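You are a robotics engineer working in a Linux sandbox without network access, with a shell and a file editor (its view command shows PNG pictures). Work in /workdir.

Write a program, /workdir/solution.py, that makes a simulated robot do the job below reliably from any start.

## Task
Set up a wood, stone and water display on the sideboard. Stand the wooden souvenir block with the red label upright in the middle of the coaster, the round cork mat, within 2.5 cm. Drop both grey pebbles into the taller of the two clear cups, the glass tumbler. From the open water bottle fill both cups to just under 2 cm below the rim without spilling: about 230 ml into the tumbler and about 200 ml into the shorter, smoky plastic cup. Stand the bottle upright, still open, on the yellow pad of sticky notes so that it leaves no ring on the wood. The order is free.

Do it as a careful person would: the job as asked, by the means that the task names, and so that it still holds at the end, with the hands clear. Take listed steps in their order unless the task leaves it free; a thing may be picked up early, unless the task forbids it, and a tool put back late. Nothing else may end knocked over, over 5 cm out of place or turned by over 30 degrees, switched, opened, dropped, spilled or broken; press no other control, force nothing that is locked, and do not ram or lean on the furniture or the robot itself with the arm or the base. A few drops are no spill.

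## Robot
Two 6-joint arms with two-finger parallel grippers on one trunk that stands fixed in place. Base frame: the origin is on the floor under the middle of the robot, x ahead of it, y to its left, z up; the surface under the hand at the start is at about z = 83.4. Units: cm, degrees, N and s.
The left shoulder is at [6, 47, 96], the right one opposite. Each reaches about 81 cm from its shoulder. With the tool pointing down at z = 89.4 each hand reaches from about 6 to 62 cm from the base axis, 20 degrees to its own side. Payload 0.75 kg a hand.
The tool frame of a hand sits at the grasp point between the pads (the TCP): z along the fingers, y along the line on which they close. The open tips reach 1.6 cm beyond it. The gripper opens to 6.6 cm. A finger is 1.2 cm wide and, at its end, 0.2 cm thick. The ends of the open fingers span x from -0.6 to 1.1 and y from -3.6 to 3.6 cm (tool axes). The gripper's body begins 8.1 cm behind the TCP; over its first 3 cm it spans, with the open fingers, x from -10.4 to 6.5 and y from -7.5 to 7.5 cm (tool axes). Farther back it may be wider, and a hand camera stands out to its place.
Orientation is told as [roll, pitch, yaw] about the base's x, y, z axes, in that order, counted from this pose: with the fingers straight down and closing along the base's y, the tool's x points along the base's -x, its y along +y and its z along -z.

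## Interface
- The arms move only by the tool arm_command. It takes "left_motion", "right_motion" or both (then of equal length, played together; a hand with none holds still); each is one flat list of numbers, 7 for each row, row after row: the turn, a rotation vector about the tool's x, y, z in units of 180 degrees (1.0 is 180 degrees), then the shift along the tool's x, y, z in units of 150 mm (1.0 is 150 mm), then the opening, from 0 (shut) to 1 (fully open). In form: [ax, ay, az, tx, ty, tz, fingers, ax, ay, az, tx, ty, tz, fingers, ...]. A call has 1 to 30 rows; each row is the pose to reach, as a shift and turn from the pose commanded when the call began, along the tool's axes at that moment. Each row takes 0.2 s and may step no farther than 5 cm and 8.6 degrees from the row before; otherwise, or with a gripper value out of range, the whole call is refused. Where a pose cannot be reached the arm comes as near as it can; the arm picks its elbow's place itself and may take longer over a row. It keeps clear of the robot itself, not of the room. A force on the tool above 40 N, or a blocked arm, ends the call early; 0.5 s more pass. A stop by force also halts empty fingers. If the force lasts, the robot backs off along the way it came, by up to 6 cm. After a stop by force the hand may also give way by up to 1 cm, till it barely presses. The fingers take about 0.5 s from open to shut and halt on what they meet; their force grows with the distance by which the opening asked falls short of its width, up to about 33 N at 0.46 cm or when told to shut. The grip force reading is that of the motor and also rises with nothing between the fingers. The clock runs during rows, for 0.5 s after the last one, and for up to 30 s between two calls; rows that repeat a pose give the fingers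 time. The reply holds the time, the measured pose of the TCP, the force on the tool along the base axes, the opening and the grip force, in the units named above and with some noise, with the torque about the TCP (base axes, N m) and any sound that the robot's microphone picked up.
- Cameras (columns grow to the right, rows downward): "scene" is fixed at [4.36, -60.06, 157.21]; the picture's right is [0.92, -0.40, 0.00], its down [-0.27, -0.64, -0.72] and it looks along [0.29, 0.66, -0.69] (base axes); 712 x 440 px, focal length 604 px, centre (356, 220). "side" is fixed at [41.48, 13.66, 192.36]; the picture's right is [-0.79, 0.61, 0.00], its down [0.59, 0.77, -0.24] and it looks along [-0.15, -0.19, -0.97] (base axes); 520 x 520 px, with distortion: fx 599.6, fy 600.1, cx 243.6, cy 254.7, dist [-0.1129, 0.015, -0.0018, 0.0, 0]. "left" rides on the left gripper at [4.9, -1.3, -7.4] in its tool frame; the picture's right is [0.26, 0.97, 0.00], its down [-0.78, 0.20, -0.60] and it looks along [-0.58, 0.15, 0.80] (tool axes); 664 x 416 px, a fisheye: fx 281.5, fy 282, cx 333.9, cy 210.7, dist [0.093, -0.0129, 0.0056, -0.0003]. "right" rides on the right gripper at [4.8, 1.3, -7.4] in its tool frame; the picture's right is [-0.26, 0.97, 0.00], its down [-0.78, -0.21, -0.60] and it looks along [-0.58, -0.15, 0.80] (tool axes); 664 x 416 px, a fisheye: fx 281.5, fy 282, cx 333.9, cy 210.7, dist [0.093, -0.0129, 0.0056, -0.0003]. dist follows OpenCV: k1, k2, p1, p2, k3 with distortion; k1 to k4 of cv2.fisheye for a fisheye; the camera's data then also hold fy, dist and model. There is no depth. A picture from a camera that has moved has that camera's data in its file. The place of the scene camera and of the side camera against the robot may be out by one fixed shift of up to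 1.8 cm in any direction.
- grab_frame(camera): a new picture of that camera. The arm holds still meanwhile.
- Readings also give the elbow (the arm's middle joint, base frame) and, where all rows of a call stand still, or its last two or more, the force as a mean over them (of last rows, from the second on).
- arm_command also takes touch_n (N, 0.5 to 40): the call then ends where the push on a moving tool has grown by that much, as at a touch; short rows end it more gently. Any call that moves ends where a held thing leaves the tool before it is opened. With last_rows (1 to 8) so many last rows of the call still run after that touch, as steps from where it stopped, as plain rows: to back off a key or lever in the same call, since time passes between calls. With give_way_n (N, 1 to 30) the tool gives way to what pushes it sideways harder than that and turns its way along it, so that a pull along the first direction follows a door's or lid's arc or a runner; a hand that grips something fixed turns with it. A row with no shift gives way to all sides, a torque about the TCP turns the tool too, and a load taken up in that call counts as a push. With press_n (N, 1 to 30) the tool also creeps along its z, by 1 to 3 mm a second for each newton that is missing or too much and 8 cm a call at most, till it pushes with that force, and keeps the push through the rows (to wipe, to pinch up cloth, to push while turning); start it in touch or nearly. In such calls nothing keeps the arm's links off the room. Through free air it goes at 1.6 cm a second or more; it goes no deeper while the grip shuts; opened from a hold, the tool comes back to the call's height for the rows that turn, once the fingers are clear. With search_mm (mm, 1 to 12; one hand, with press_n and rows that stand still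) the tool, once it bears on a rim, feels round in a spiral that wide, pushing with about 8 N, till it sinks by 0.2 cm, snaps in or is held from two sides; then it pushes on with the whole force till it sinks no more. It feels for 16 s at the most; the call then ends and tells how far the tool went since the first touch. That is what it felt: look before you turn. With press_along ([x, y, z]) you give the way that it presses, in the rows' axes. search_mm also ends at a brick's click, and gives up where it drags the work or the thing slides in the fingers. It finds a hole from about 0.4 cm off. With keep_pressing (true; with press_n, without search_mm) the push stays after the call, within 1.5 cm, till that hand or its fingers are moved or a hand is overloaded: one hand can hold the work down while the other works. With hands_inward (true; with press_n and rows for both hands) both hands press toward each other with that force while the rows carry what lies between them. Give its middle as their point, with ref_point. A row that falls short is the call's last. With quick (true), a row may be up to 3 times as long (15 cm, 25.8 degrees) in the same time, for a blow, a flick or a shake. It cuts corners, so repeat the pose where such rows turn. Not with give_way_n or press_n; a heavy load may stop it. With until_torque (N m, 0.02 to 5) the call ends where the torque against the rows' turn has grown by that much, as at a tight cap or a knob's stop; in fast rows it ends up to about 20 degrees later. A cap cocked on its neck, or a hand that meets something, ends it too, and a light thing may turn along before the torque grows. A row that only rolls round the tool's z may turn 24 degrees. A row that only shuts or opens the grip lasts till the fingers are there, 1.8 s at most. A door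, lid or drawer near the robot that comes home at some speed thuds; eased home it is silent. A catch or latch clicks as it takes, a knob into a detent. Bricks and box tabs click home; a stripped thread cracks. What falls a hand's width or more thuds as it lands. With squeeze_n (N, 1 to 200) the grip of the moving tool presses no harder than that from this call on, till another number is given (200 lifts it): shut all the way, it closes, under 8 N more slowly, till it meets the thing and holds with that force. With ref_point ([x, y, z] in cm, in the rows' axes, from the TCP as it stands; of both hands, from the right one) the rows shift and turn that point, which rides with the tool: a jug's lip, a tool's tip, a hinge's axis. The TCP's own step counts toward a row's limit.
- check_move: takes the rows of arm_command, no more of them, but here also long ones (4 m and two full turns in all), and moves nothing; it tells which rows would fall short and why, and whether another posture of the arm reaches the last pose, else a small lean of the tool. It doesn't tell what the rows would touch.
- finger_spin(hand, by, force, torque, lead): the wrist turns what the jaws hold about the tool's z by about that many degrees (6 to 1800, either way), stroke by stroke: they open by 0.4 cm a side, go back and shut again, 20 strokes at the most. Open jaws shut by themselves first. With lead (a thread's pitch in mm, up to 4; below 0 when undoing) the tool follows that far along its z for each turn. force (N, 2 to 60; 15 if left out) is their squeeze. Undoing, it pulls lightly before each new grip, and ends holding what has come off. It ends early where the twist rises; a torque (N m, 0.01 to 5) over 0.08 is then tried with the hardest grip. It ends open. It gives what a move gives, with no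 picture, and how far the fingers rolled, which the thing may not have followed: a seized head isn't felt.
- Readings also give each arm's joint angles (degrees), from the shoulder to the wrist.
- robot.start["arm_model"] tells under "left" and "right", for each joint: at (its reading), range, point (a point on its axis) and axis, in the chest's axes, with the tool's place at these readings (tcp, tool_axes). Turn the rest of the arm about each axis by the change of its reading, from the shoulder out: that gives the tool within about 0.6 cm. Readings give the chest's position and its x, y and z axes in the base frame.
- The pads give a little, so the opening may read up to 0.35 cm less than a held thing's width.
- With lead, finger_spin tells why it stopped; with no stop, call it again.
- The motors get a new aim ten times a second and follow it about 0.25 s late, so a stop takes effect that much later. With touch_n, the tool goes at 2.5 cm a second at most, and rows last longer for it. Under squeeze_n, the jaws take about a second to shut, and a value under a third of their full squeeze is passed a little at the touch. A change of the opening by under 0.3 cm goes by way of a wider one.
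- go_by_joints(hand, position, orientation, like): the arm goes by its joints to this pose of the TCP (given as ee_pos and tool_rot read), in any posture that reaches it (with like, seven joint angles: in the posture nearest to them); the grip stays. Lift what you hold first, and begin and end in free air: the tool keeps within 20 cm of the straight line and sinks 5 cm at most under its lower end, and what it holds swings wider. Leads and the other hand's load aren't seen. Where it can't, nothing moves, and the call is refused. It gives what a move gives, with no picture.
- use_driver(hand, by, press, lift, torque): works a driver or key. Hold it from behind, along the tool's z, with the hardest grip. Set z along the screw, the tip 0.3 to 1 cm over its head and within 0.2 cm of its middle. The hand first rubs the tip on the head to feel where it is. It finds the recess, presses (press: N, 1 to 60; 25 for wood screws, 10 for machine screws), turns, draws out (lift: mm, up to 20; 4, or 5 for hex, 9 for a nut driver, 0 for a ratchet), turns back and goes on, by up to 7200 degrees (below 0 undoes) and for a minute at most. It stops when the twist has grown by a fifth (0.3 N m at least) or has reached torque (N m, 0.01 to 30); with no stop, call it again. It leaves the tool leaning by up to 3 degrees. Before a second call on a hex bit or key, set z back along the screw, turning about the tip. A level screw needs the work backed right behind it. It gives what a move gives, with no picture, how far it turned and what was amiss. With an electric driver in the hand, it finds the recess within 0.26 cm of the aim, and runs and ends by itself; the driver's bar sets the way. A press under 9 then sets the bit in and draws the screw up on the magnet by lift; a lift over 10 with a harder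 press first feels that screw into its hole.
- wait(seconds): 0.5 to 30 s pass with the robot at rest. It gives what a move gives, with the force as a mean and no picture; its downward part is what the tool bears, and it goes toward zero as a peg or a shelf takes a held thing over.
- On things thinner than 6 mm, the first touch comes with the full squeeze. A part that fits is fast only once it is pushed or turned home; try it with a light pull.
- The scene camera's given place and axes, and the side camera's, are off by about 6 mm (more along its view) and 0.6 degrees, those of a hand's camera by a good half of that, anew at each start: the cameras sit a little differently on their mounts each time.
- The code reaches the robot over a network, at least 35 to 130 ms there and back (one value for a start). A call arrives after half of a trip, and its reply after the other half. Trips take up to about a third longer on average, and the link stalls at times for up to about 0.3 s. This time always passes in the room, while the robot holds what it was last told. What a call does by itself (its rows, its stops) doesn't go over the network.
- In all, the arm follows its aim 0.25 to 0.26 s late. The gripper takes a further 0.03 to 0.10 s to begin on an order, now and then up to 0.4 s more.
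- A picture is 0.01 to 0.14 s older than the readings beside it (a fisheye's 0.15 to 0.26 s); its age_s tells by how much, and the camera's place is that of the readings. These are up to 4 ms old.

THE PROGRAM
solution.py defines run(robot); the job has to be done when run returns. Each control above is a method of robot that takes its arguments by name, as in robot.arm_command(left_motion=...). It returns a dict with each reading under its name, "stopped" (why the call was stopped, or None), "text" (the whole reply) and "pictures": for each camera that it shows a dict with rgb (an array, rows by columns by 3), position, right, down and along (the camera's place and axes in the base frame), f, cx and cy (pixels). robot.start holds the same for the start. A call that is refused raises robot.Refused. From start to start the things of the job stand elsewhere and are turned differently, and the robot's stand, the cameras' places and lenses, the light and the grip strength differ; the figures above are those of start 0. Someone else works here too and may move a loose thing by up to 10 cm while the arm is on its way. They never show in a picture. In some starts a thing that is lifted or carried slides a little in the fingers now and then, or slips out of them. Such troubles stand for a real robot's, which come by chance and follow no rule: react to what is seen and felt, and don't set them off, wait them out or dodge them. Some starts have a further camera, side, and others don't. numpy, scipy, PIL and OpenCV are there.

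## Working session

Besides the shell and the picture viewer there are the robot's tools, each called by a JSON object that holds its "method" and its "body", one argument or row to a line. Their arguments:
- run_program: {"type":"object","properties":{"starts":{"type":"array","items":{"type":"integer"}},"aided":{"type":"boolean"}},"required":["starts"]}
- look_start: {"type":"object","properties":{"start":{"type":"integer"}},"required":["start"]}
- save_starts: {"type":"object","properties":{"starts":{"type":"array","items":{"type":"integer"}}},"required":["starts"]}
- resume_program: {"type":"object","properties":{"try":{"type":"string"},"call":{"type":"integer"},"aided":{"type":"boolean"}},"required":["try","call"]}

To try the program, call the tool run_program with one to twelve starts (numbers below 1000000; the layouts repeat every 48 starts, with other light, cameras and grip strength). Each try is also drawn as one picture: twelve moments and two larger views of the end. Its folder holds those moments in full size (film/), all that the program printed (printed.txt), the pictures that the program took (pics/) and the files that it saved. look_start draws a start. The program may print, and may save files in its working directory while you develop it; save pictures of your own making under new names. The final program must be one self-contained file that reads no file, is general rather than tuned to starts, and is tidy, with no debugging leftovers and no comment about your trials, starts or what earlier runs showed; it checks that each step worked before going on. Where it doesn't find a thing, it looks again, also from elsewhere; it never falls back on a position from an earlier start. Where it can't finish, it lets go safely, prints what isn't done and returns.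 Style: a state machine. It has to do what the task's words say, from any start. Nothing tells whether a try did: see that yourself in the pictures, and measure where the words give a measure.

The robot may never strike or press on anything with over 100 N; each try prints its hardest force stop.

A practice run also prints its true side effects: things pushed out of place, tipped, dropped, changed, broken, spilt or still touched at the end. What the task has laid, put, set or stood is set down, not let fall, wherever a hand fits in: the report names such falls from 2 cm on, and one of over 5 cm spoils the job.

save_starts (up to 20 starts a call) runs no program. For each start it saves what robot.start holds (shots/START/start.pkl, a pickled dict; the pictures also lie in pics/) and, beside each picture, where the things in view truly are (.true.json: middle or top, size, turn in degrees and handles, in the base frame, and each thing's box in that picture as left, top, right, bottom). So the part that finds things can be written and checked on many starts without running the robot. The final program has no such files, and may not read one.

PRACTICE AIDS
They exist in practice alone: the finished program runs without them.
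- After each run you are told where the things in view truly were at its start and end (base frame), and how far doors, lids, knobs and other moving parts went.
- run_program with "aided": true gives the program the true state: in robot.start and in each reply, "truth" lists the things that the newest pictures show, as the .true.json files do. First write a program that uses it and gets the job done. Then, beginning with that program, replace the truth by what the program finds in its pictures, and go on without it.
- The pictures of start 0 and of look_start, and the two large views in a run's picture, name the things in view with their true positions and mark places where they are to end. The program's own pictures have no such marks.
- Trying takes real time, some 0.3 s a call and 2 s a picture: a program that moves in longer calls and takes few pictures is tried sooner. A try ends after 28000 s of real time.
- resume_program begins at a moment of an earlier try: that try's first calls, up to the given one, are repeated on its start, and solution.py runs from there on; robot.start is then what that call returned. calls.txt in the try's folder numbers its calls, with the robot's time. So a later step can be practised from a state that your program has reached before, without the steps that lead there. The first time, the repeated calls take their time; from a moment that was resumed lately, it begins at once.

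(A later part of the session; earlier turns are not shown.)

```bash
cd /workdir && cat src/90_job.py
```

```text
# ---------------------------------------------------------------- the job

# Poses high over the sideboard: x, y and z of the TCP, and the tool's heading and dip.
HOMES = {"left": (24, 44, 117, 0, 85), "right": (26, -46, 117, 0, 85)}
SURVEYS = (
    {"right": [(28, -46, 116, 0, 85), (28, -30, 116, 0, 85), (28, -14, 116, 0, 85), (26, -5, 113, 12, 78),
               (36, -14, 113.5, 2, 85), (37, -26, 115, 0, 88), (36, -41, 115, 0, 88)],
     "left": [(26, 30, 116, 0, 85), (26, 14, 116, 0, 85), (26, 5, 113, -12, 78)]},
    {"right": [(20, -38, 113, 15, 80), (20, -20, 113, 0, 80), (31, -11, 113, -30, 85), (35, -34, 113, 30, 85)],
     "left": [(20, 22, 113, 0, 80), (20, 5, 113, -20, 80), (31, 10, 113, -30, 85)]},
)
PATIENCE, WATCHER_SLACK = 5, 0.045
# So far the soft joints may leave a rising hand below its way.
TRAIL = 2.0
# Each task's wording, the thing that it moves and the thing that it needs for that.
TASKS = {"block": ("stand the block on the coaster", "block", "coaster"),
         "pebble 1": ("drop one pebble into the tumbler", "pebble 1", "tumbler"),
         "pebble 2": ("drop the other pebble into the tumbler", "pebble 2", "tumbler"),
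         "tumbler": ("fill the tumbler", "bottle", "tumbler"),
         "cup": ("fill the plastic cup", "bottle", "cup"),
         "bottle": ("stand the bottle on the pad", "bottle", "pad")}
# The point of a thing that is to stand on the middle of its support, and how far off it may be.
ANCHORS = {"block": (BLOCK_ANCHOR, 1.6), "bottle": (np.zeros(3), 1.2)}


def pose_of(values):
    return np.array(values[:3], float), tool_axes(*values[3:])


class Job:
    """A state machine: each state is a method that returns the next one."""

    def __init__(self, robot):
        self.robot = robot
        self.left, self.right = self.hands = Hand(robot, "left"), Hand(robot, "right")
        self.scene, self.water = Scene(), Water()
        self.views, self.surveys = [], list(SURVEYS)
        self.tasks, self.task, self.doubted, self.misses = list(TASKS), None, None, []
        self.failures, self.tried = dict.fromkeys([None, *TASKS], 0), {task: [] for task in TASKS}
        self.pours = dict.fromkeys(RIMS, 0)
        self.pour_way = self.gauge = self.side_error = None

    def run(self):
        state = self.survey
        while state:
            try:
                state = state()
            except (Trouble, ValueError, self.robot.Refused) as trouble:
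                print(f"Trouble: {trouble}.")
                self.failures[self.task] += 1
                state = self.recover if self.failures[self.task] < 2 * PATIENCE else None
        for task in self.tasks:
            print(f"Not done: {TASKS[task][0]}.")

    # -------------------------------------------------------- means that the states share

    def is_open(self, task):
        """Whether a task is still to be done, has not failed too often and has its things in sight."""
        return (task in self.tasks and self.failures[task] < PATIENCE
                and all(name in self.scene.places for name in TASKS[task][1:]))

    def other(self, hand):
        return self.left if hand is self.right else self.right

    def holder_of(self, name):
        return next((hand for hand in self.hands if hand.load == name), None)

    def standing(self, *without):
        """The places of the things that no hand holds."""
        return self.scene.without(self.left.load, self.right.load, *without)

    def obstacles(self, hand, *without):
        return Obstacles(self.standing(*without), self.other(hand).room, self.doubted)

    def go_home(self, hand):
        home = inverse(hand.side, *pose_of(HOMES[hand.side]), 1)[0]
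        if not hand.load and np.abs(hand.target - home).max() > 0.15:
            hand.travel(home, self.obstacles(hand))

    def uncovered(self, view, name):
        """A view for finding a thing, without what is being carried and, for a flat thing, what may stand over it."""
        flat = SHAPES[kind_of(name)].middle[2] < 1
        for cover in ("block", "bottle", "tumbler"):
            holder = self.holder_of(cover)
            if cover != name and (holder or (flat and cover in self.scene.places)):
                view = view.hiding(cover, *(holder.held_pose() if holder else self.scene.frame(cover)))
        return view

    def find(self, name, reaches=(0, 13, 13, 20, 30, 30)):
        """Look for a thing from one place after another, each time within a reach. Gives the views, if it is found."""
        views, guess = [], self.scene.places[name]
        for reach in reaches:
            eyes, places = [view.camera.place for view in views], self.standing() | {name: guess}
            options = [(viewpoint(hand, name, places, self.other(hand).room, [70, 60, 80, 50, 40], [30, 36, 42, 49, 55],
                                  eyes, self.doubted), hand) for hand in self.hands if not hand.load]
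            choice, hand = min(options, key=lambda option: option[0].cost)
            self.post(hand, choice, name)
            views.append(self.uncovered(hand.look(), name))
            guess, sure = self.scene.refind(name, views, reach, len(views) < 4) if reach else (guess, False)
            if sure:
                self.scene.places[name] = guess
                return views
        return None

    def missed_from(self, name):
        """The places from which a camera has missed a thing that was then found just where it had been."""
        return [eye for place, eye in self.misses if flat_distance(place, self.scene.places[name]) < 2.2]

    def confirm(self, name, view, slack=0.0):
        """A thing's origin and axes in a view. It is trouble if it is not where the move was planned for.

        Where the thing has proved hard to see, a fainter likeness will do.
        slack: so much difference for each cm of range is put down to the seeing hand, if the other one is to act.
        """
        seen = self.scene.spot(name, self.uncovered(view, name), strictness=0.87 ** len(self.missed_from(name)))
        known = self.scene.frame(name)[0]
        slack *= np.linalg.norm(view.camera.place - known)
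        if seen is None or flat_distance(seen[0], known) > 2.2 + slack / 2:
            self.doubted = name
            self.misses.append((known, view.camera.place))
            raise Trouble(f"the {name} is not where it was")
        share = 1 - slack / max(flat_distance(seen[0], known), slack, 0.01)
        self.scene.put(name, known + share * (seen[0] - known), seen[1])
        return seen

    def watch_pose(self, hand, name, room):
        """A pose from which a hand sees a thing while the other arm fills a room, and has not missed it before."""
        return viewpoint(hand, name, self.standing(), np.vstack([room, self.other(hand).room]),
                         [52, 45, 60, 36], [22, 26, 30, 35, 40, 46, 52], self.missed_from(name))

    def post(self, hand, choice, name):
        hand.set_fingers(FULL_OPENING)
        if np.abs(choice.or_trouble(f"look at the {name}").joints[0] - hand.target).max() > 0.01:
            hand.travel(choice.joints[0], self.obstacles(hand))

    def carry(self, hand, place, axes, step=2.0, swing=5.0):
        """Take the held thing to a tool pose. The other arm goes home if it is in the way."""
        path = hand.route_to(hand.solve(place, axes), Obstacles(self.standing(), vague=self.doubted, taller=TRAIL))
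        if (Obstacles({}, self.other(hand).room).distance(hand.body.centres(path)) - hand.body.radii).min() < 3.0:
            self.go_home(self.other(hand))
        hand.follow(path, step, swing)

    def hover(self, hand, choice):
        """Bring the held thing over its support, and look at both. Gives the middle of the support's top."""
        watcher, (support, height) = self.other(hand), SUPPORTS[hand.load]
        self.carry(hand, choice.places[0] + HOVER * UP, choice.axes[0])
        hand.settle(0.4)
        room = Body(hand.side, FULL_OPENING).room(choice.joints)
        self.post(watcher, self.watch_pose(watcher, support, room), support)
        view = watcher.look()
        self.confirm(support, view, WATCHER_SLACK)
        hand.check_grip(view if hand.load == "block" else hand.look())
        return on_table(self.scene.places[support], height)

    def set_down(self, hand, origin, axes, way_out):
        """Stand the held thing at a pose, let go and leave by steps from there."""
        name, (place, tool) = hand.load, hand.tool_for(origin, axes)
        hand.touch_down(place, tool, 2.4)
        self.scene.put(name, *hand.held_pose())
        hand.way_out = [(hand.pose[0] + step, tool) for step in way_out]
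        hand.release()
        hand.back_out()

    def tip(self, tilt, swing, lift=0.0):
        """Tilt the bottle over the cup, so much higher than planned, and reckon what runs out meanwhile."""
        hand, name = self.right, self.task
        tilts = np.linspace(tilt_of(hand.goal[1] @ hand.grip[1]), tilt, 8)[1:]
        before, then = hand.tilt, hand.time
        hand.catch_up(0.5)
        places, axes = pouring_poses(hand.grip, name, self.scene.places[name], self.pour_way, tilts)
        hand.follow(hand.solve(places + np.linspace(0, lift, 8)[1:, None] * UP, axes), swing=swing)
        self.water.run(name, (before, hand.tilt), hand.time - then)

    def pebble_is_in(self, view=None):
        """Whether a view from above shows one more pebble in the tumbler than have been dropped before."""
        if not view:
            eye = viewpoint(self.right, "tumbler", self.standing(), self.left.room, [85, 75], [20, 24, 28])
            self.post(self.right, eye, "tumbler")
        still_out = sum(kind_of(task) == "pebble" for task in self.tasks)
        return self.scene.pebbles_inside(view or self.right.look()) > 2 - still_out

    def read_level(self, calm):
        scores = self.gauge.scores(self.left.look(still=False), self.right.room)
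        self.water.weigh(self.task, self.gauge.levels, scores, calm)

    # -------------------------------------------------------- states that look and decide

    def survey(self):
        """Photograph the sideboard from above with both hands, calibrate the arms and find the things."""
        self.views = self.views or [hand.view_of(self.robot.start["pictures"][hand.side]) for hand in self.hands]
        poses = self.surveys.pop(0)
        self.left.line(*pose_of(HOMES["left"]))
        for hand in (self.right, self.left):
            for values in poses[hand.side]:
                hand.line(*pose_of(values))
                self.views.append(hand.look())
            hand.line(*pose_of(HOMES[hand.side]))
        for hand, offsets in zip(self.hands, calibrate_arms(self.views).values()):
            hand.target, hand.offsets = hand.target + offsets - hand.offsets, offsets
        self.scene.survey(self.views)
        missing = [name for name in (*NEEDED, "chest", "wall") if name not in self.scene.places]
        if missing:
            print(f"Not seen: {', '.join(missing)}.")
        return self.survey if missing and self.surveys else self.choose

    def choose(self):
        """Take up the next task that is open."""
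        self.task = next(filter(self.is_open, self.tasks), None)
        thing = self.task and TASKS[self.task][1]
        if any(hand.load not in (None, thing) for hand in self.hands):
            self.task = None
            return self.put_back
        if not self.task:
            return self.finish
        if not self.holder_of(thing):
            return {"block": self.pick_block, "pebble": self.pick_pebble, "bottle": self.pick_bottle}[kind_of(thing)]
        return {"block": self.place_block, "pebble": self.drop_pebble, "tumbler": self.aim_bottle,
                "cup": self.aim_bottle, "bottle": self.place_bottle}[kind_of(self.task)]

    def recover(self):
        """Come to a safe pose after trouble, and look for what is not where it was thought to be."""
        for hand in self.hands:
            if hand.load and not hand.holds:
                self.doubted, hand.way_out = hand.load, []
                self.scene.put(hand.load, *hand.held_pose())
                hand.release()
            if hand.load == "bottle" and hand.tilt > POUR_TILTS[0] + 5 and self.task in RIMS:
                self.tip(POUR_TILTS[0], 6.0, TRAIL)
            if not hand.load and hand.opening == 0:
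                hand.set_fingers(PEBBLE_OPENING if kind_of(self.task or "block") == "pebble" else FULL_OPENING)
            hand.back_out()
            if (self.doubted and hand.load in (None, *LOAD_BALLS)) or hand.halted:
                hand.rise(29.0 if self.doubted == "bottle" else 22.0, Obstacles(self.standing(self.doubted),
                                                                               self.other(hand).room))
            if hand.halted and hand.load not in LOAD_BALLS:
                hand.take_posture(hand.target)
        if self.doubted and self.failures[self.task] < PATIENCE and not self.find(self.doubted):
            if kind_of(self.doubted) != "pebble" or not self.pebble_is_in():
                raise Trouble(f"the {self.doubted} is not to be seen")
            self.tasks.remove(self.doubted)
            del self.scene.places[self.doubted]
        self.doubted = None
        return self.survey if self.surveys and not self.scene.places else self.choose

    def check_stand(self):
        """See that the thing that was set down stands on the middle of its support, best in views that show both."""
        name = self.task
        support, (anchor, tolerance) = SUPPORTS[name][0], ANCHORS[name]
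        views = self.find(name)
        if not views:
            raise Trouble(f"the {name} is not to be seen")
        origin, axes = self.scene.frame(name)
        middle = origin + axes @ anchor
        pairs = [[self.scene.spot(each, self.uncovered(view, each)) for each in (name, support)] for view in views]
        offsets = [thing[0] + thing[1] @ anchor - under[0] for thing, under in pairs if thing and under]
        if offsets:
            self.scene.places[support][:2] = (middle - np.mean(offsets, 0))[:2]
        else:
            self.find(support, (0, 13))
        if flat_distance(middle, self.scene.places[support]) > tolerance:
            raise Trouble(f"the {name} is not in the middle of the {support}")
        self.tasks.remove(name)
        return self.choose

    def put_back(self):
        """Return a held thing to where it was taken from, to give it up or to take it anew."""
        hand = self.left if self.left.load else self.right
        frame = self.scene.frame(hand.load)
        place, tool = hand.tool_for(*frame)
        self.carry(hand, place + HOVER * UP, tool)
        self.set_down(hand, *frame, [back - place for back, _ in hand.way_in])
        return self.choose

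    def finish(self):
        for hand in self.hands:
            self.go_home(hand)

    # -------------------------------------------------------- the block

    def pick_block(self):
        pose, spot = self.scene.places["block"], on_table(self.scene.places["coaster"], COASTER_HEIGHT)
        obstacles = Obstacles(self.scene.without("block", "coaster"))
        choice, hand = min(((block_pick(hand, pose, spot, obstacles), hand) for hand in self.hands),
                           key=lambda option: option[0].cost)
        choice.or_trouble("grasp the block")
        self.go_home(self.other(hand))
        hand.set_fingers(FULL_OPENING)
        hand.travel(choice.joints[0], self.obstacles(hand))
        for back in (4.5, 0.0):
            origin, axes = self.confirm("block", hand.look())
            place, tool, width, _ = (column[choice.values] for column in block_grasps(self.scene.places["block"]))
            place = place + (origin[2] - TABLE) * UP
            hand.way_out = [(place - STAND_OFF * tool[:, 2], tool)]
            hand.line(place - back * tool[:, 2], tool, step=1.5)
            hand.settle()
        hand.grasp("block", origin, axes, (width - 0.7, width + 0.7), [FULL_SQUEEZE])
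        hand.shift(HOVER * UP, step=1.0)
        hand.settle(0.5)
        return self.place_block

    def place_block(self):
        hand = self.holder_of("block")
        yaw = np.radians(heading_of(hand.held_pose()[1][:, 0]))
        choice = block_set_down(hand, hand.grip, on_table(self.scene.places["coaster"], COASTER_HEIGHT), yaw,
                                Obstacles(self.standing("coaster")), (hand.bend,))
        if not choice.has_room:
            self.failures["block"] += 1
            return self.put_back
        middle, axes = self.hover(hand, choice), about(2, choice.values)
        self.set_down(hand, middle - axes @ BLOCK_ANCHOR, axes, choice.places[1:] - choice.places[0])
        return self.check_stand

    # -------------------------------------------------------- the pebbles

    def pick_pebble(self):
        """Pinch a pebble, from another side than any that has failed. A bottle that is in the way goes first."""
        hand, name, pose = self.right, self.task, self.scene.places[self.task]
        choice = pebble_pick(hand, pose, Obstacles(self.scene.without(name)), self.missed_from(name) + self.tried[name])
        if choice.cost > 30 and self.is_open("bottle"):
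            if pebble_pick(hand, pose, Obstacles(self.scene.without(name, "bottle"))).cost < 30:
                self.tasks.sort(key=lambda task: task != "bottle")
                return self.choose
        choice.or_trouble("grasp the pebble")
        self.go_home(self.left)
        hand.set_fingers(PEBBLE_OPENING)
        hand.travel(choice.joints[0], self.obstacles(hand))
        tool = choice.axes[0]
        for _ in range(2):
            origin, axes = self.confirm(name, hand.look())
            off, near, _, place, _ = pebble_way(origin, tool)
            hand.way_out = [(near, tool), (off, tool)]
            hand.line(near, tool, step=1.5)
            hand.settle(0.3, 2)
        self.tried[name].append(near + tool @ hand.mount.place)
        hand.touch_down(place, tool, 0.8)
        hand.ease()
        hand.grasp(name, origin, axes, (1.5, 3.2), [7, 14, 25])
        hand.shift(HOVER * UP, step=1.0)
        hand.settle(0.8, 2)
        return self.drop_pebble

    def drop_pebble(self):
        hand, name = self.right, self.task
        choice = pebble_drop(hand, self.scene.places["tumbler"], Obstacles(self.standing("tumbler")))
        self.carry(hand, choice.or_trouble("reach into the tumbler").places[0], choice.axes[0], swing=7.0)
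        tool = choice.axes[0]
        for back in (3.5, 0.0):
            origin = self.confirm("tumbler", hand.look())[0]
            place = origin + (TUMBLER_RIM[0] - 0.8) * UP - tool @ [0.45, 0, 0]
            hand.way_out = [(place - STAND_OFF * tool[:, 2], tool)]
            hand.line(place - back * tool[:, 2], tool, step=1.2)
            hand.settle(0.3)
        hand.release()
        self.scene.put(name, origin, np.eye(3))
        hand.back_out()
        return self.check_pebble

    def check_pebble(self):
        """See the pebble in the tumbler, or else make sure that it does not lie beside it."""
        name = self.task
        if not (self.pebble_is_in(self.right.look()) or self.pebble_is_in()) and self.find(name, (0, 0, 13)):
            raise Trouble("the pebble fell beside the tumbler")
        del self.scene.places[name]
        self.tasks.remove(name)
        return self.choose

    # -------------------------------------------------------- the bottle

    def bottle_pick(self):
        """The grasp that suits the bottle's place and all that is still to be done with it."""
        places, obstacles = self.scene.places, Obstacles(self.scene.without("bottle"))
        spot, options = self.scene.frame("bottle")[0], []
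        for dip, bend in itertools.product((10, 20), (1, -1)):
            grip = bottle_grip(dip)
            later = [pour_choice(grip, name, places[name], obstacles, bend)
                     for name in RIMS if name in self.tasks and name in places]
            if "pad" in places:
                later.append(bottle_stand(grip, on_table(places["pad"], PAD_HEIGHT), obstacles, bend))
            ahead = sum(choice.costs_from(STAND_YAWS) for choice in later)
            options.append(bottle_stand(grip, spot, obstacles, bend, np.minimum(ahead / 2, 60)))
        return min(options, key=lambda choice: choice.cost).or_trouble("grasp the bottle")

    def pick_bottle(self):
        """The fingers hardly span the bottle, so they come in at its cone and slide down.

        Where the hand meets the bottle tells how far the arm errs when it comes from the side.
        """
        hand, choice, known = self.right, self.bottle_pick(), self.scene.frame("bottle")[0]
        self.go_home(self.left)
        hand.set_fingers(FULL_OPENING)
        hand.travel(choice.joints[-1], self.obstacles(hand))
        tool, outward = choice.axes[0], unit(choice.places[2] - choice.places[1])
        for back, height in ((4.5, CONE_HEIGHT), (0.0, CONE_HEIGHT), (0.0, 14.5)):
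            origin, axes = self.confirm("bottle", hand.look())
            cone = origin + CONE_HEIGHT * axes[:, 2]
            hand.way_out = [(cone + back * outward, tool), (cone + STAND_OFF * outward, tool)]
            hand.line(origin + height * axes[:, 2] + back * outward, tool, step=1.2)
            hand.settle(0.4 if back else 0.12)
        hand.line(origin + GRASP_HEIGHT * axes[:, 2], step=0.5)
        hand.settle(0.2, 2)
        self.side_error = 0.8 * np.clip(origin - known, -1.3, 1.3) * [1, 1, 0]
        if "bottle" not in self.tasks:
            self.tasks.append("bottle")
        axes = axes @ about(2, choice.values - self.scene.places["bottle"][2])
        self.scene.put("bottle", origin, axes)
        hand.grasp("bottle", origin, axes, (5.4, 6.4), [FULL_SQUEEZE])
        hand.shift(HOVER * UP, step=0.8)
        hand.settle(0.5)
        return self.choose

    def aim_bottle(self):
        """Bring the bottle's lip over a cup, from a side that leaves the other hand a good view of the level."""
        hand, name, others = self.right, self.task, self.standing()
        hand.check_grip(hand.look())
        options = []
        for _ in range(4):
            ways = [choice.values[0] for choice, _ in options]
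            choice = pour_choice(hand.grip, name, others[name], Obstacles(others), hand.bend, ways, hand.heading)
            options.append((choice, self.watch_pose(self.left, name, hand.body.room(choice.joints[[0, 2, 4, 5]]))))
        choice, eye = min(options, key=lambda option: option[0].cost + option[1].cost)
        self.pour_way = choice.or_trouble(f"pour into the {name}").values
        self.post(self.left, eye, name)
        self.confirm(name, self.left.look(), WATCHER_SLACK)
        self.carry(hand, choice.places[0], choice.axes[0], step=1.5, swing=3.5)
        hand.settle(0.4)
        hand.check_grip(hand.look())
        self.post(self.left, eye, name)
        view = self.left.look()
        self.gauge = Gauge(name, view, *self.confirm(name, view, WATCHER_SLACK))
        self.water.doubt_tilt()
        return self.pour

    def pour(self):
        """Keep a thin stream running, which dwindles as the level nears its mark.

        A ruffled surface may deceive, so a long pour ends short of the mark, for a look at the calm water.
        """
        hand, name, water = self.right, self.task, self.water
        short = PAUSE_SHORT if water.missing(name) > 2 * PAUSE_SHORT else 0.0
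        self.pours[name] += 1
        self.tip(max(water.tilt_for(1.5) - 2, POUR_TILTS[0]), 3.0)
        for count in range(1, 61):
            missing = water.missing(name, 0.7) - short
            if missing < 3:
                break
            self.tip(min(water.tilt_for(np.clip(missing / 3, 5.5, 15)), hand.tilt + 2.5), 8.0)
            if count % (3 if missing > 70 else 2) == 0 and water.running(name) and water.missing(name, 0.7) > short + 8:
                self.read_level(calm=False)
        self.tip(hand.tilt - 14, 8.0)
        self.tip(POUR_TILTS[0], 4.0, TRAIL)
        return self.check_level

    def check_level(self):
        """Read the level once the water is calm, and top the cup up if it is short and the bottle is not empty."""
        name, water = self.task, self.water
        self.right.rest(0.9)
        self.read_level(calm=True)
        if water.missing(name) > 7 and self.pours[name] < PATIENCE and np.median(water.content) > 5:
            return self.pour
        if abs(water.missing(name)) < 20:
            self.tasks.remove(name)
        else:
            print(f"The {name} has {-water.missing(name):+.0f} ml against its mark.")
            self.failures[name] = PATIENCE
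        return self.choose

    def place_bottle(self):
        hand = self.right
        choice = bottle_stand(hand.grip, on_table(self.scene.places["pad"], PAD_HEIGHT), Obstacles(self.standing()),
                              hand.bend, turning(STAND_YAWS, hand.heading)).or_trouble("stand the bottle on the pad")
        middle = self.hover(hand, choice) + self.side_error
        self.set_down(hand, middle, about(2, choice.values), choice.places[1:] - choice.places[0])
        return self.check_stand


def run(robot):
    Job(robot).run()
```

```bash
cd /workdir && cat src/70_choose.py src/80_water.py
```

```text
# ---------------------------------------------------------------- choosing poses

GRASP_HEIGHT, CONE_HEIGHT = 10.0, 16.8
STAND_OFF, HOVER, PEBBLE_OPENING = 8.0, 3.5, 4.6
POUR_TILTS = np.array([45.0, 60.0, 70.0, 80.0, 90.0, 102.0])
BLOCK_ANCHOR = np.array([0.0, -0.7, 0.0])
RIMS = {"tumbler": TUMBLER_RIM, "cup": CUP_RIM}
STAND_YAWS = np.arange(-60, 121, 5.0)


def turning(heading, other):
    """What it costs to swing the hand round the bottle from one heading to another."""
    return (((heading - other + 180) % 360 - 180) / 50) ** 2


class Choice:
    """The cheapest of some candidates, each a row of tool poses, with the values that describe it."""

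    def __init__(self, body, obstacles, places, axes, liking, values, bends=(1, -1), near=None):
        rated = [rate(body, obstacles, places, axes, bend) for bend in bends]
        self.costs = np.array([costs for _, costs in rated]) + liking
        if near is not None:
            self.costs += np.array([0.25 * np.linalg.norm(joints[:, 0] - near, axis=1) for joints, _ in rated])
        which, index = np.unravel_index(np.argmin(self.costs), self.costs.shape)
        self.cost, self.values = float(self.costs[which, index]), values[index]
        self.joints, self.places = rated[which][0][index], places[index]
        self.axes = np.broadcast_to(axes, places.shape + (3,))[index]
        self.headings = np.degrees(np.arctan2(axes[:, 0, 1, 2], axes[:, 0, 0, 2]))

    def costs_from(self, headings):
        """What the choice would cost a hand that comes from each of these headings."""
        return (self.costs.min(0) + turning(self.headings, headings[:, None])).min(1)

    @property
    def has_room(self):
        return self.cost < 100

    def or_trouble(self, what):
        if not self.has_room:
            raise Trouble(f"no room to {what}")
        return self


def backed_off(places, axes, *backs):
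    """Rows of places that lie so far back along the tool."""
    return places[..., None, :] - np.array(backs)[:, None] * axes[..., None, :, 2]


def nearness(places, avoid, reach):
    """What places cost by lying within about some reach of those to avoid."""
    return sum(6 * np.exp(-(np.linalg.norm(places - other, axis=1) / reach) ** 2) for other in avoid)


def viewpoint(hand, name, places, balls, dips, ranges, avoid=(), vague=None):
    """A pose from which a hand's camera has a free sight of a thing, far from the places to avoid."""
    centre = on_table(places[name]) + SHAPES[kind_of(name)].middle
    values = grid(np.arange(-150, 151, 7.5), dips, ranges)
    axes = tool_axes(values[:, 0], values[:, 1])
    tcp = centre - axes @ hand.mount.place - values[:, 2:] * (axes @ hand.mount.rays(hand.mount.centre - [0, 95]))
    eyes = tcp + axes @ hand.mount.place
    heights = np.maximum((centre[2] - TABLE) * np.array([0.35, 1.0, 1.5]), 1.0)
    marks = on_table(places[name]) + np.vstack([dots(FOOTPRINTS[kind_of(name)], height, 6) for height in heights])
    share = np.linspace(0.12, 0.95, 16)[:, None, None, None]
    others = Obstacles({other: pose for other, pose in places.items() if other != name}, balls)
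    hidden = np.clip(0.5 - others.distance(marks + (eyes[:, None] - marks) * share).min(0), 0, 1).mean(1)
    liking = 22 * hidden + 0.12 * (values[:, 2] - ranges[0]) + 0.06 * np.abs(values[:, 1] - dips[0])
    liking += nearness(eyes, avoid, 12.0)
    return Choice(Body(hand.side, FULL_OPENING), Obstacles(places, balls + [0, 0, 0, 3.0], vague), tcp[:, None],
                  axes[:, None], liking, values, near=hand.joints)


def block_grasps(pose):
    """Tool poses across the block's base or its headstock, with the width that the fingers meet and a cost."""
    grasps = [((0, y, 2.5), dip, 0, 5.0, 0.3 * y + 0.02 * abs(dip - 55)) for y in (1, 2.5) for dip in (35, 45, 55, 65)]
    grasps += [((0, HEADSTOCK_Y, 11.0), dip, roll, 1.0, 3.0) for dip in 90 + span(60, 7.5) for roll in (0, 180)]
    spots, dips, rolls, widths, liking = (np.array(column, float) for column in zip(*grasps))
    spin = about(2, pose[2])
    return on_table(pose) + spots @ spin.T, spin @ tool_axes(-90.0, dips, rolls), widths, liking


def block_set_down(hand, grip, spot, yaw, obstacles, bends):
    """How to turn the block so that the hand can stand it on a spot and leave."""
    yaws = yaw + np.radians(np.arange(-90, 91, 15.0))
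    spins = about(2, yaws)
    axes = spins @ grip[1].T
    tcp = spot - spins @ BLOCK_ANCHOR - axes @ grip[0]
    body = Body(hand.side, FULL_OPENING, placed_balls("block", *grip))
    places = np.concatenate([tcp[:, None], backed_off(tcp + UP, axes, STAND_OFF)], 1)
    return Choice(body, obstacles, places, axes[:, None], 1.2 * np.abs(yaws - yaw), yaws, bends)


def block_pick(hand, pose, spot, obstacles):
    """The grasp that suits both the block's place and the spot where it is to stand."""
    places, axes, _, liking = block_grasps(pose)
    corners = on_table(pose) + border(level_corners(2.5, 5, 4)) @ about(2, pose[2]).T
    past_fingers = finger_mask(hand.mount, FULL_OPENING, 4)
    cameras = [hand.mount.carried(tcp - STAND_OFF * tool[:, 2], tool) for tcp, tool in zip(places, axes)]
    liking += [10 * (1 - sample(past_fingers, camera.pixels(corners)).mean()) for camera in cameras]
    choices = []
    for bend in (1, -1):
        later = [block_set_down(hand, (tool.T @ (on_table(pose) - tcp), tool.T @ about(2, pose[2])), spot, pose[2],
                                obstacles, (bend,)).cost for tcp, tool in zip(places, axes)]
        rows = np.concatenate([backed_off(places, axes, STAND_OFF, STAND_OFF / 2, 0), places[:, None] + HOVER * UP], 1)
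        choices.append(Choice(Body(hand.side, FULL_OPENING), obstacles, rows, axes[:, None], liking + later,
                              np.arange(len(places)), (bend,), hand.joints))
    return min(choices, key=lambda choice: choice.cost)


def pebble_way(origin, axes):
    """Tool places from standing off, down to where the narrow pads flank a pebble's middle, and up again with it."""
    tip_height = 0.45 * np.linalg.norm(axes[..., :2, 2], axis=-1, keepdims=True)
    tip = origin + PEBBLE_HEIGHT / 2 * UP + (tip_height - PEBBLE_HEIGHT / 2) / axes[..., 2:, 2] * axes[..., 2]
    tcp = tip - axes @ [0.45, 0, 1.6]
    return backed_off(tcp, axes, STAND_OFF, 2.5, 0, 0, 0) + np.array([0, 1.0, 1.2, 0, HOVER])[:, None] * UP


def pebble_pick(hand, pose, obstacles, avoid=()):
    """How to grasp a pebble, best across its narrow way and with the camera far from the places to avoid."""
    values = grid(np.arange(-180, 180, 7.5), [90.0, 80.0, 70.0, 60.0, 50.0, 42.0], [0.0, 180.0])
    axes = tool_axes(*values.T)
    liking = 0.05 * (90 - values[:, 1]) + (values[:, 2] > 0) + 2.5 * np.sin(np.radians(values[:, 0]) - pose[2]) ** 2
    way = pebble_way(on_table(pose), axes)
    liking += sum(nearness(way[:, step] + axes @ hand.mount.place, avoid, 5.0) for step in (0, 1))
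    return Choice(Body(hand.side, PEBBLE_OPENING), obstacles, way, axes[:, None], liking, values, near=hand.joints)


def pebble_drop(hand, pose, obstacles):
    values = grid(np.arange(-180, 180, 15.0), [90.0, 80.0, 70.0], [0.0, 180.0])
    axes = tool_axes(*values.T)
    tcp = on_table(pose, TUMBLER_RIM[0] - 0.8) - axes @ [0.45, 0, 0]
    return Choice(Body(hand.side, 3.0), obstacles, backed_off(tcp, axes, STAND_OFF, STAND_OFF / 2, 0), axes[:, None],
                  0.05 * (90 - values[:, 1]), values, (hand.bend,), hand.joints)


def bottle_grip(dip):
    """How the bottle is meant to sit in the fingers."""
    axes = tool_axes(0.0, dip).T
    return axes @ (-GRASP_HEIGHT * UP), axes


def bottle_stand(grip, spot, obstacles, bend, liking=0.0):
    """Tool poses at a bottle that stands on a spot: round its body, round its cone, and standing off."""
    yaws = np.radians(STAND_YAWS)
    axes = about(2, yaws) @ grip[1].T
    tcp = spot - axes @ grip[0]
    cone = tcp + (CONE_HEIGHT - GRASP_HEIGHT) * UP
    back = cone - STAND_OFF * unit(axes[:, :, 2] * [1, 1, 0])
    places = np.stack([tcp, cone, back], 1)
    return Choice(Body("right", FULL_OPENING), obstacles, places, axes[:, None], liking, yaws, (bend,))


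def pouring_poses(grip, name, pose, values, tilts):
    """Tool poses that hold the bottle's lip over a cup. Values: the way of the pour, the hand's turn, extra height."""
    way, swivel, extra = (values[..., k, None] for k in range(3))
    tilt, way = np.radians(tilts), np.radians(way)
    toward = np.stack([np.cos(way), np.sin(way), 0 * way], -1)
    tipping = np.cross(UP, toward) * tilt[:, None]
    bottle = turn(tipping.reshape(-1, 3)).reshape(tipping.shape + (3,)) @ about(2, way + np.radians(swivel))
    height = extra + np.maximum(RIMS[name][0] + 3.2 + 3.8 * np.maximum(np.cos(tilt), 0),
                                BOTTLE_HEIGHT * np.cos(tilt) + 3.2 * np.sin(tilt) + 2.2)
    throw = 1.55 + 0.15 * extra + MOUTH_RADIUS * np.cos(tilt)
    mouth = on_table(pose) + height[..., None] * UP - toward * throw[..., None]
    axes = bottle @ grip[1].T
    return mouth - BOTTLE_HEIGHT * bottle[..., 2] - axes @ grip[0], axes


def pour_choice(grip, name, pose, obstacles, bend, avoid=(), heading=None):
    """From where to pour into a cup, best not from the left arm's side, where the bottle would hide it.

    The bottle is tipped mostly by rolling the hand, which the pads hold best.
    """
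    swivels = [-115, -102, -90, -78, -65, -52, 52, 65, 78, 90, 102]
    values = grid(np.arange(-180, 180, 7.5), swivels, [0.0, 1.2, 2.5, 4.0])
    places, axes = pouring_poses(grip, name, pose, values, POUR_TILTS)
    body = Body("right", 6.0, placed_balls("bottle", *grip))
    liking = 0.25 * values[:, 2] ** 2 + ((np.abs(values[:, 1]) - 90) / 22) ** 2
    liking += 18 * np.exp(-4 * turning(values[:, 0], heading_of(on_table(pose) - SHOULDERS["left"])))
    if heading is not None:
        liking += turning(values[:, 0] + values[:, 1], heading)
    for way in avoid:
        liking += 200 * (np.abs((values[:, 0] - way + 180) % 360 - 180) < 20)
    return Choice(body, obstacles, places, axes, liking, values, (bend,))
# ---------------------------------------------------------------- water

# Each cup's inside: the height and radius of its bottom and of its rim.
INSIDES = {"tumbler": ((1.35, 3.38), (TUMBLER_RIM[0], 3.72)), "cup": ((0.4, 3.35), (CUP_RIM[0], 3.65))}
FREEBOARD, MENISCUS, PAUSE_SHORT = 1.85, 0.25, 42.0
TILT_RANGE = (40, 121)
# Shallow water cannot be told from a cup's bottom, so it scores between a clear ring and none.
SHALLOW_SCORE, NOISE_SCORE = 0.27, 0.16


def inner_radius(name, heights):
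    return np.interp(heights, *zip(*INSIDES[name]))


def volume_at(name, level):
    (bottom, low), high = INSIDES[name][0], inner_radius(name, level)
    return np.pi * (level - bottom) * (low * low + low * high + high * high) / 3


def level_of(name, volume):
    heights = np.linspace(INSIDES[name][0][0], INSIDES[name][1][0], 50)
    return np.interp(volume, volume_at(name, heights), heights)


def head_table():
    """How high the water stands over the bottle's lip, by degrees of tilt (rows) and ml of content (columns)."""
    cells = grid(span(3.0, 0.2), span(3.0, 0.2), np.arange(0.3, BOTTLE_HEIGHT, 0.2))
    cells = cells[np.hypot(cells[:, 0], cells[:, 1]) < np.interp(cells[:, 2], [13.3, 19.3], [3.08, 1.1])]
    along, across = cells[:, 2] - BOTTLE_HEIGHT, cells[:, 0] - 1.1
    return np.array([np.sort(along * np.cos(tilt) - across * np.sin(tilt))[::125]
                     for tilt in np.radians(np.arange(*TILT_RANGE))], np.float32)


class Water:
    """Many guesses at how the bottle empties into the cups, weighed by the levels that the pictures show.

    A guess has the bottle's content, the error of its tilt, the ease of its outflow and what each cup has got.
    """

    def __init__(self, count=4000):
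        self.heads, self.chance, self.count = head_table(), np.random.default_rng(0), count
        self.content = self.chance.uniform(470, self.heads.shape[1] - 1, count)
        self.bias = self.scatter(1.0)
        self.ease = 25 * np.exp(self.chance.normal(0, 0.25, count))
        self.poured = {name: np.zeros(count) for name in INSIDES}

    def scatter(self, size):
        """Mostly small changes, and a few large ones."""
        return size * self.chance.standard_t(3, self.count).clip(-8, 8)

    def doubt_tilt(self):
        self.bias = 0.5 * self.bias + self.scatter(1.2)

    def flows(self, tilt):
        rows = np.clip(tilt + self.bias, TILT_RANGE[0], TILT_RANGE[1] - 1) - TILT_RANGE[0]
        columns = np.clip(self.content, 0, self.heads.shape[1] - 1)
        return self.ease * np.maximum(sample(self.heads, np.c_[columns, rows]), 0) ** 1.5

    def run(self, name, tilts, seconds):
        """Let time pass, toward the end of which the tilt goes from one value to another."""
        ramp = seconds - 0.25 - np.array([0.25 + abs(tilts[1] - tilts[0]) / 35, 0])
        for moment in np.arange(0.05, seconds, 0.1):
            out = np.minimum(0.1 * self.flows(np.interp(moment, ramp, tilts)), self.content)
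            self.content -= out
            self.poured[name] += out

    def weigh(self, name, levels, scores, calm):
        """Keep the guesses whose level a picture bears out.

        A calm surface tells more than a ruffled one, which may not show at all.
        """
        more = np.maximum(self.scatter(6.0 if calm else 2.5), -self.poured[name])
        scores = np.maximum(scores, NOISE_SCORE if calm else SHALLOW_SCORE)
        borne_out = np.interp(level_of(name, self.poured[name] + more), levels, scores)
        weights = np.exp((24 if calm else 14) * borne_out)
        kept = self.chance.choice(self.count, self.count, p=weights / weights.sum())
        self.poured = {cup: (poured + more * (cup == name))[kept] for cup, poured in self.poured.items()}
        self.content = np.maximum(self.content - more, 0)[kept]
        self.bias = self.bias[kept] + self.scatter(0.25)
        self.ease = self.ease[kept] * np.exp(self.scatter(0.04))

    def running(self, name):
        """Whether enough may have run into a cup to be seen."""
        return np.quantile(self.poured[name], 0.85) > 20

    def missing(self, name, sureness=0.5):
        """So many ml at least, with some sureness, a cup lacks to its mark."""
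        return volume_at(name, RIMS[name][0] - FREEBOARD) - float(np.quantile(self.poured[name], sureness))

    def tilt_for(self, flow):
        """The least tilt at which about so many ml a second would run."""
        tilts = np.arange(POUR_TILTS[0], POUR_TILTS[-1], 0.25)
        flows = np.array([self.flows(tilt)[:400].mean() for tilt in tilts])
        return float(tilts[np.argmax(flows >= flow)] if flows.max() >= flow else tilts[-1])


class Gauge:
    """Reads a cup's level in the pictures of a camera that stands still: a ring that is there, is new and has moved."""

    def __init__(self, name, view, origin, axes):
        camera = view.within(origin, axes).camera
        self.levels = np.arange(INSIDES[name][0][0] - 0.3, RIMS[name][0] - 0.6, 0.05)
        points, tangents = circle(1.0, 0.0, 90)
        radii, heights = inner_radius(name, self.levels)[:, None, None] - MENISCUS, self.levels[:, None, None]
        rings, self.normals = camera.outline(points * radii + (TABLE + heights) * UP, tangents)
        rim, across = camera.outline(points * (RIMS[name][1] - 0.08) + (TABLE + RIMS[name][0]) * UP, tangents)
        shifts = grid(span(3, 0.25), span(3, 0.25))
        at_rim = edge_agreement(view.field(1.0), rim + shifts[:, None], across).mean(1)
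        self.rings = rings + shifts[np.argmax(at_rim - 0.005 * (shifts ** 2).sum(1))]
        self.view, self.middle = view, origin + RIMS[name][0] / 2 * UP
        around = self.rings.mean((0, 1)) + grid(span(70, 0.93), span(70, 0.93))
        self.marks = around[np.argsort(-np.linalg.norm(sample(view.field(1.0), around), axis=1))[:3000]]
        self.first = self.last = log_colours(view.rgb)

    def past(self, room):
        """Where the camera sees past an arm's balls."""
        camera, mask = self.view.camera, self.view.mask.copy()
        for ball, distance in zip(room, np.linalg.norm(room[:, :3] - camera.place, axis=1)):
            if distance < np.linalg.norm(self.middle - camera.place):
                radius = camera.focal[0] * (ball[3] + 0.3) / distance
                cv2.circle(mask, camera.pixels(ball[:3]).astype(int).tolist(), int(radius), 0, -1)
        return mask

    def steadied(self, view, mask):
        """A picture, laid on the first one: the watching arm creeps, by about what its readings tell."""
        told = view.camera.pixels(self.middle) - self.view.camera.pixels(self.middle)
        shifts, marks = grid(span(2.5, 0.25), span(2.5, 0.25)), self.marks[sample(mask, self.marks) > 0]
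        alike = sample(view.field(1.0), marks + told + shifts[:, None]) * sample(self.view.field(1.0), marks)
        x, y = told + shifts[np.argmax(alike.sum((1, 2)) / (len(marks) + 1) - 0.002 * (shifts ** 2).sum(1))]
        return cv2.warpAffine(view.rgb, np.array([[1, 0, -x], [0, 1, -y]]), mask.shape[::-1], flags=cv2.INTER_CUBIC)

    def scores(self, view, room):
        """How well a picture bears out each level. What the pouring arm hides counts neither way."""
        mask = self.past(room)
        now = log_colours(self.steadied(view, mask))
        fields = [edge_field(edge_tensor(now - earlier), 1.0, 0.008) for earlier in (0.0, self.first, self.last)]
        self.last = now
        agreement = edge_agreement(np.average(fields, 0, (2, 1, 1)).astype(np.float32), self.rings, self.normals)
        scores = np.where(sample(mask, self.rings) > 0, agreement, SHALLOW_SCORE).mean(1)
        return np.where(self.levels > self.levels[0] + 1.0, scores, SHALLOW_SCORE)
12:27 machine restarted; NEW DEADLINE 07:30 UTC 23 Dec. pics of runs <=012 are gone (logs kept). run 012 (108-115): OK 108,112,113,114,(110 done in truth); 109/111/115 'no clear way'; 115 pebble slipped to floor
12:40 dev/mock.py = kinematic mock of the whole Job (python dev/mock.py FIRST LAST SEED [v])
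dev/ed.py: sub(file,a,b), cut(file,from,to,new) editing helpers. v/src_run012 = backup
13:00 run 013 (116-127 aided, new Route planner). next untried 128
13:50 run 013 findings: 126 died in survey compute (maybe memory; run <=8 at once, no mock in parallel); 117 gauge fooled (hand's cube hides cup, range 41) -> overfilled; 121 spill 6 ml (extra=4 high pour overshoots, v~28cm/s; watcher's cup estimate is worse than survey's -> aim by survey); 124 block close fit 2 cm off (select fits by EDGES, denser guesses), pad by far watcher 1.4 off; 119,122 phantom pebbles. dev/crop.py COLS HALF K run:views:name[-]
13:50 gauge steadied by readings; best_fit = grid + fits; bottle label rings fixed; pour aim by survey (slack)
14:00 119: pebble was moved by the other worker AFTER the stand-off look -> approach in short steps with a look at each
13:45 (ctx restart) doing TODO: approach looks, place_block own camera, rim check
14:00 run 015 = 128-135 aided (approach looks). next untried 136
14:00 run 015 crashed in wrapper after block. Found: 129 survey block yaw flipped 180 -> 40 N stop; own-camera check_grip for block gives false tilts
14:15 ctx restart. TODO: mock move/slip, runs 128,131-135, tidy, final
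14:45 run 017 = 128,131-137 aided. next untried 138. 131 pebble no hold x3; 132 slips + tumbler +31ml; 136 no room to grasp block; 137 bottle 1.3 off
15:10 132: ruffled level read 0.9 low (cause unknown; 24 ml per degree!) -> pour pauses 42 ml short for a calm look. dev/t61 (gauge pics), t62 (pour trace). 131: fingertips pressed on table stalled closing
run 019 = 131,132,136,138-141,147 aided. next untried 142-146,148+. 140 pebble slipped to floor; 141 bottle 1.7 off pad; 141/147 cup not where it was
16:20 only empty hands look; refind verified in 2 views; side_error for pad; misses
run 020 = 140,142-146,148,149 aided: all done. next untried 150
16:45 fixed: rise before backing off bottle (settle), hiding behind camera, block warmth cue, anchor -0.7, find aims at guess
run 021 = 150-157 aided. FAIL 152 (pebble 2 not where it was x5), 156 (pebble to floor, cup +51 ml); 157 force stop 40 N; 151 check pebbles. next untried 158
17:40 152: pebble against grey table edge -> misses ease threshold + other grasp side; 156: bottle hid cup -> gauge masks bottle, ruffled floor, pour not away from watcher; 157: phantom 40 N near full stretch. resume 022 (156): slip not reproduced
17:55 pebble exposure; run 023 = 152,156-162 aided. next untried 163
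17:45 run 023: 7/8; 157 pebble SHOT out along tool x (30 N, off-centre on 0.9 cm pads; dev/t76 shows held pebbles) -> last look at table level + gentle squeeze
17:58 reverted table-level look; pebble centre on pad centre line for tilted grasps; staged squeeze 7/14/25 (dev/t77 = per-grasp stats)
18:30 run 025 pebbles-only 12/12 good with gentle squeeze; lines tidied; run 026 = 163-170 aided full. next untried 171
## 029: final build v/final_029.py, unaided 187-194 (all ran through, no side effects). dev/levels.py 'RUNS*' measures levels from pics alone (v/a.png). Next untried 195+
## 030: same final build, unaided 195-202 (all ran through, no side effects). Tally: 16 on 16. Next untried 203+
```

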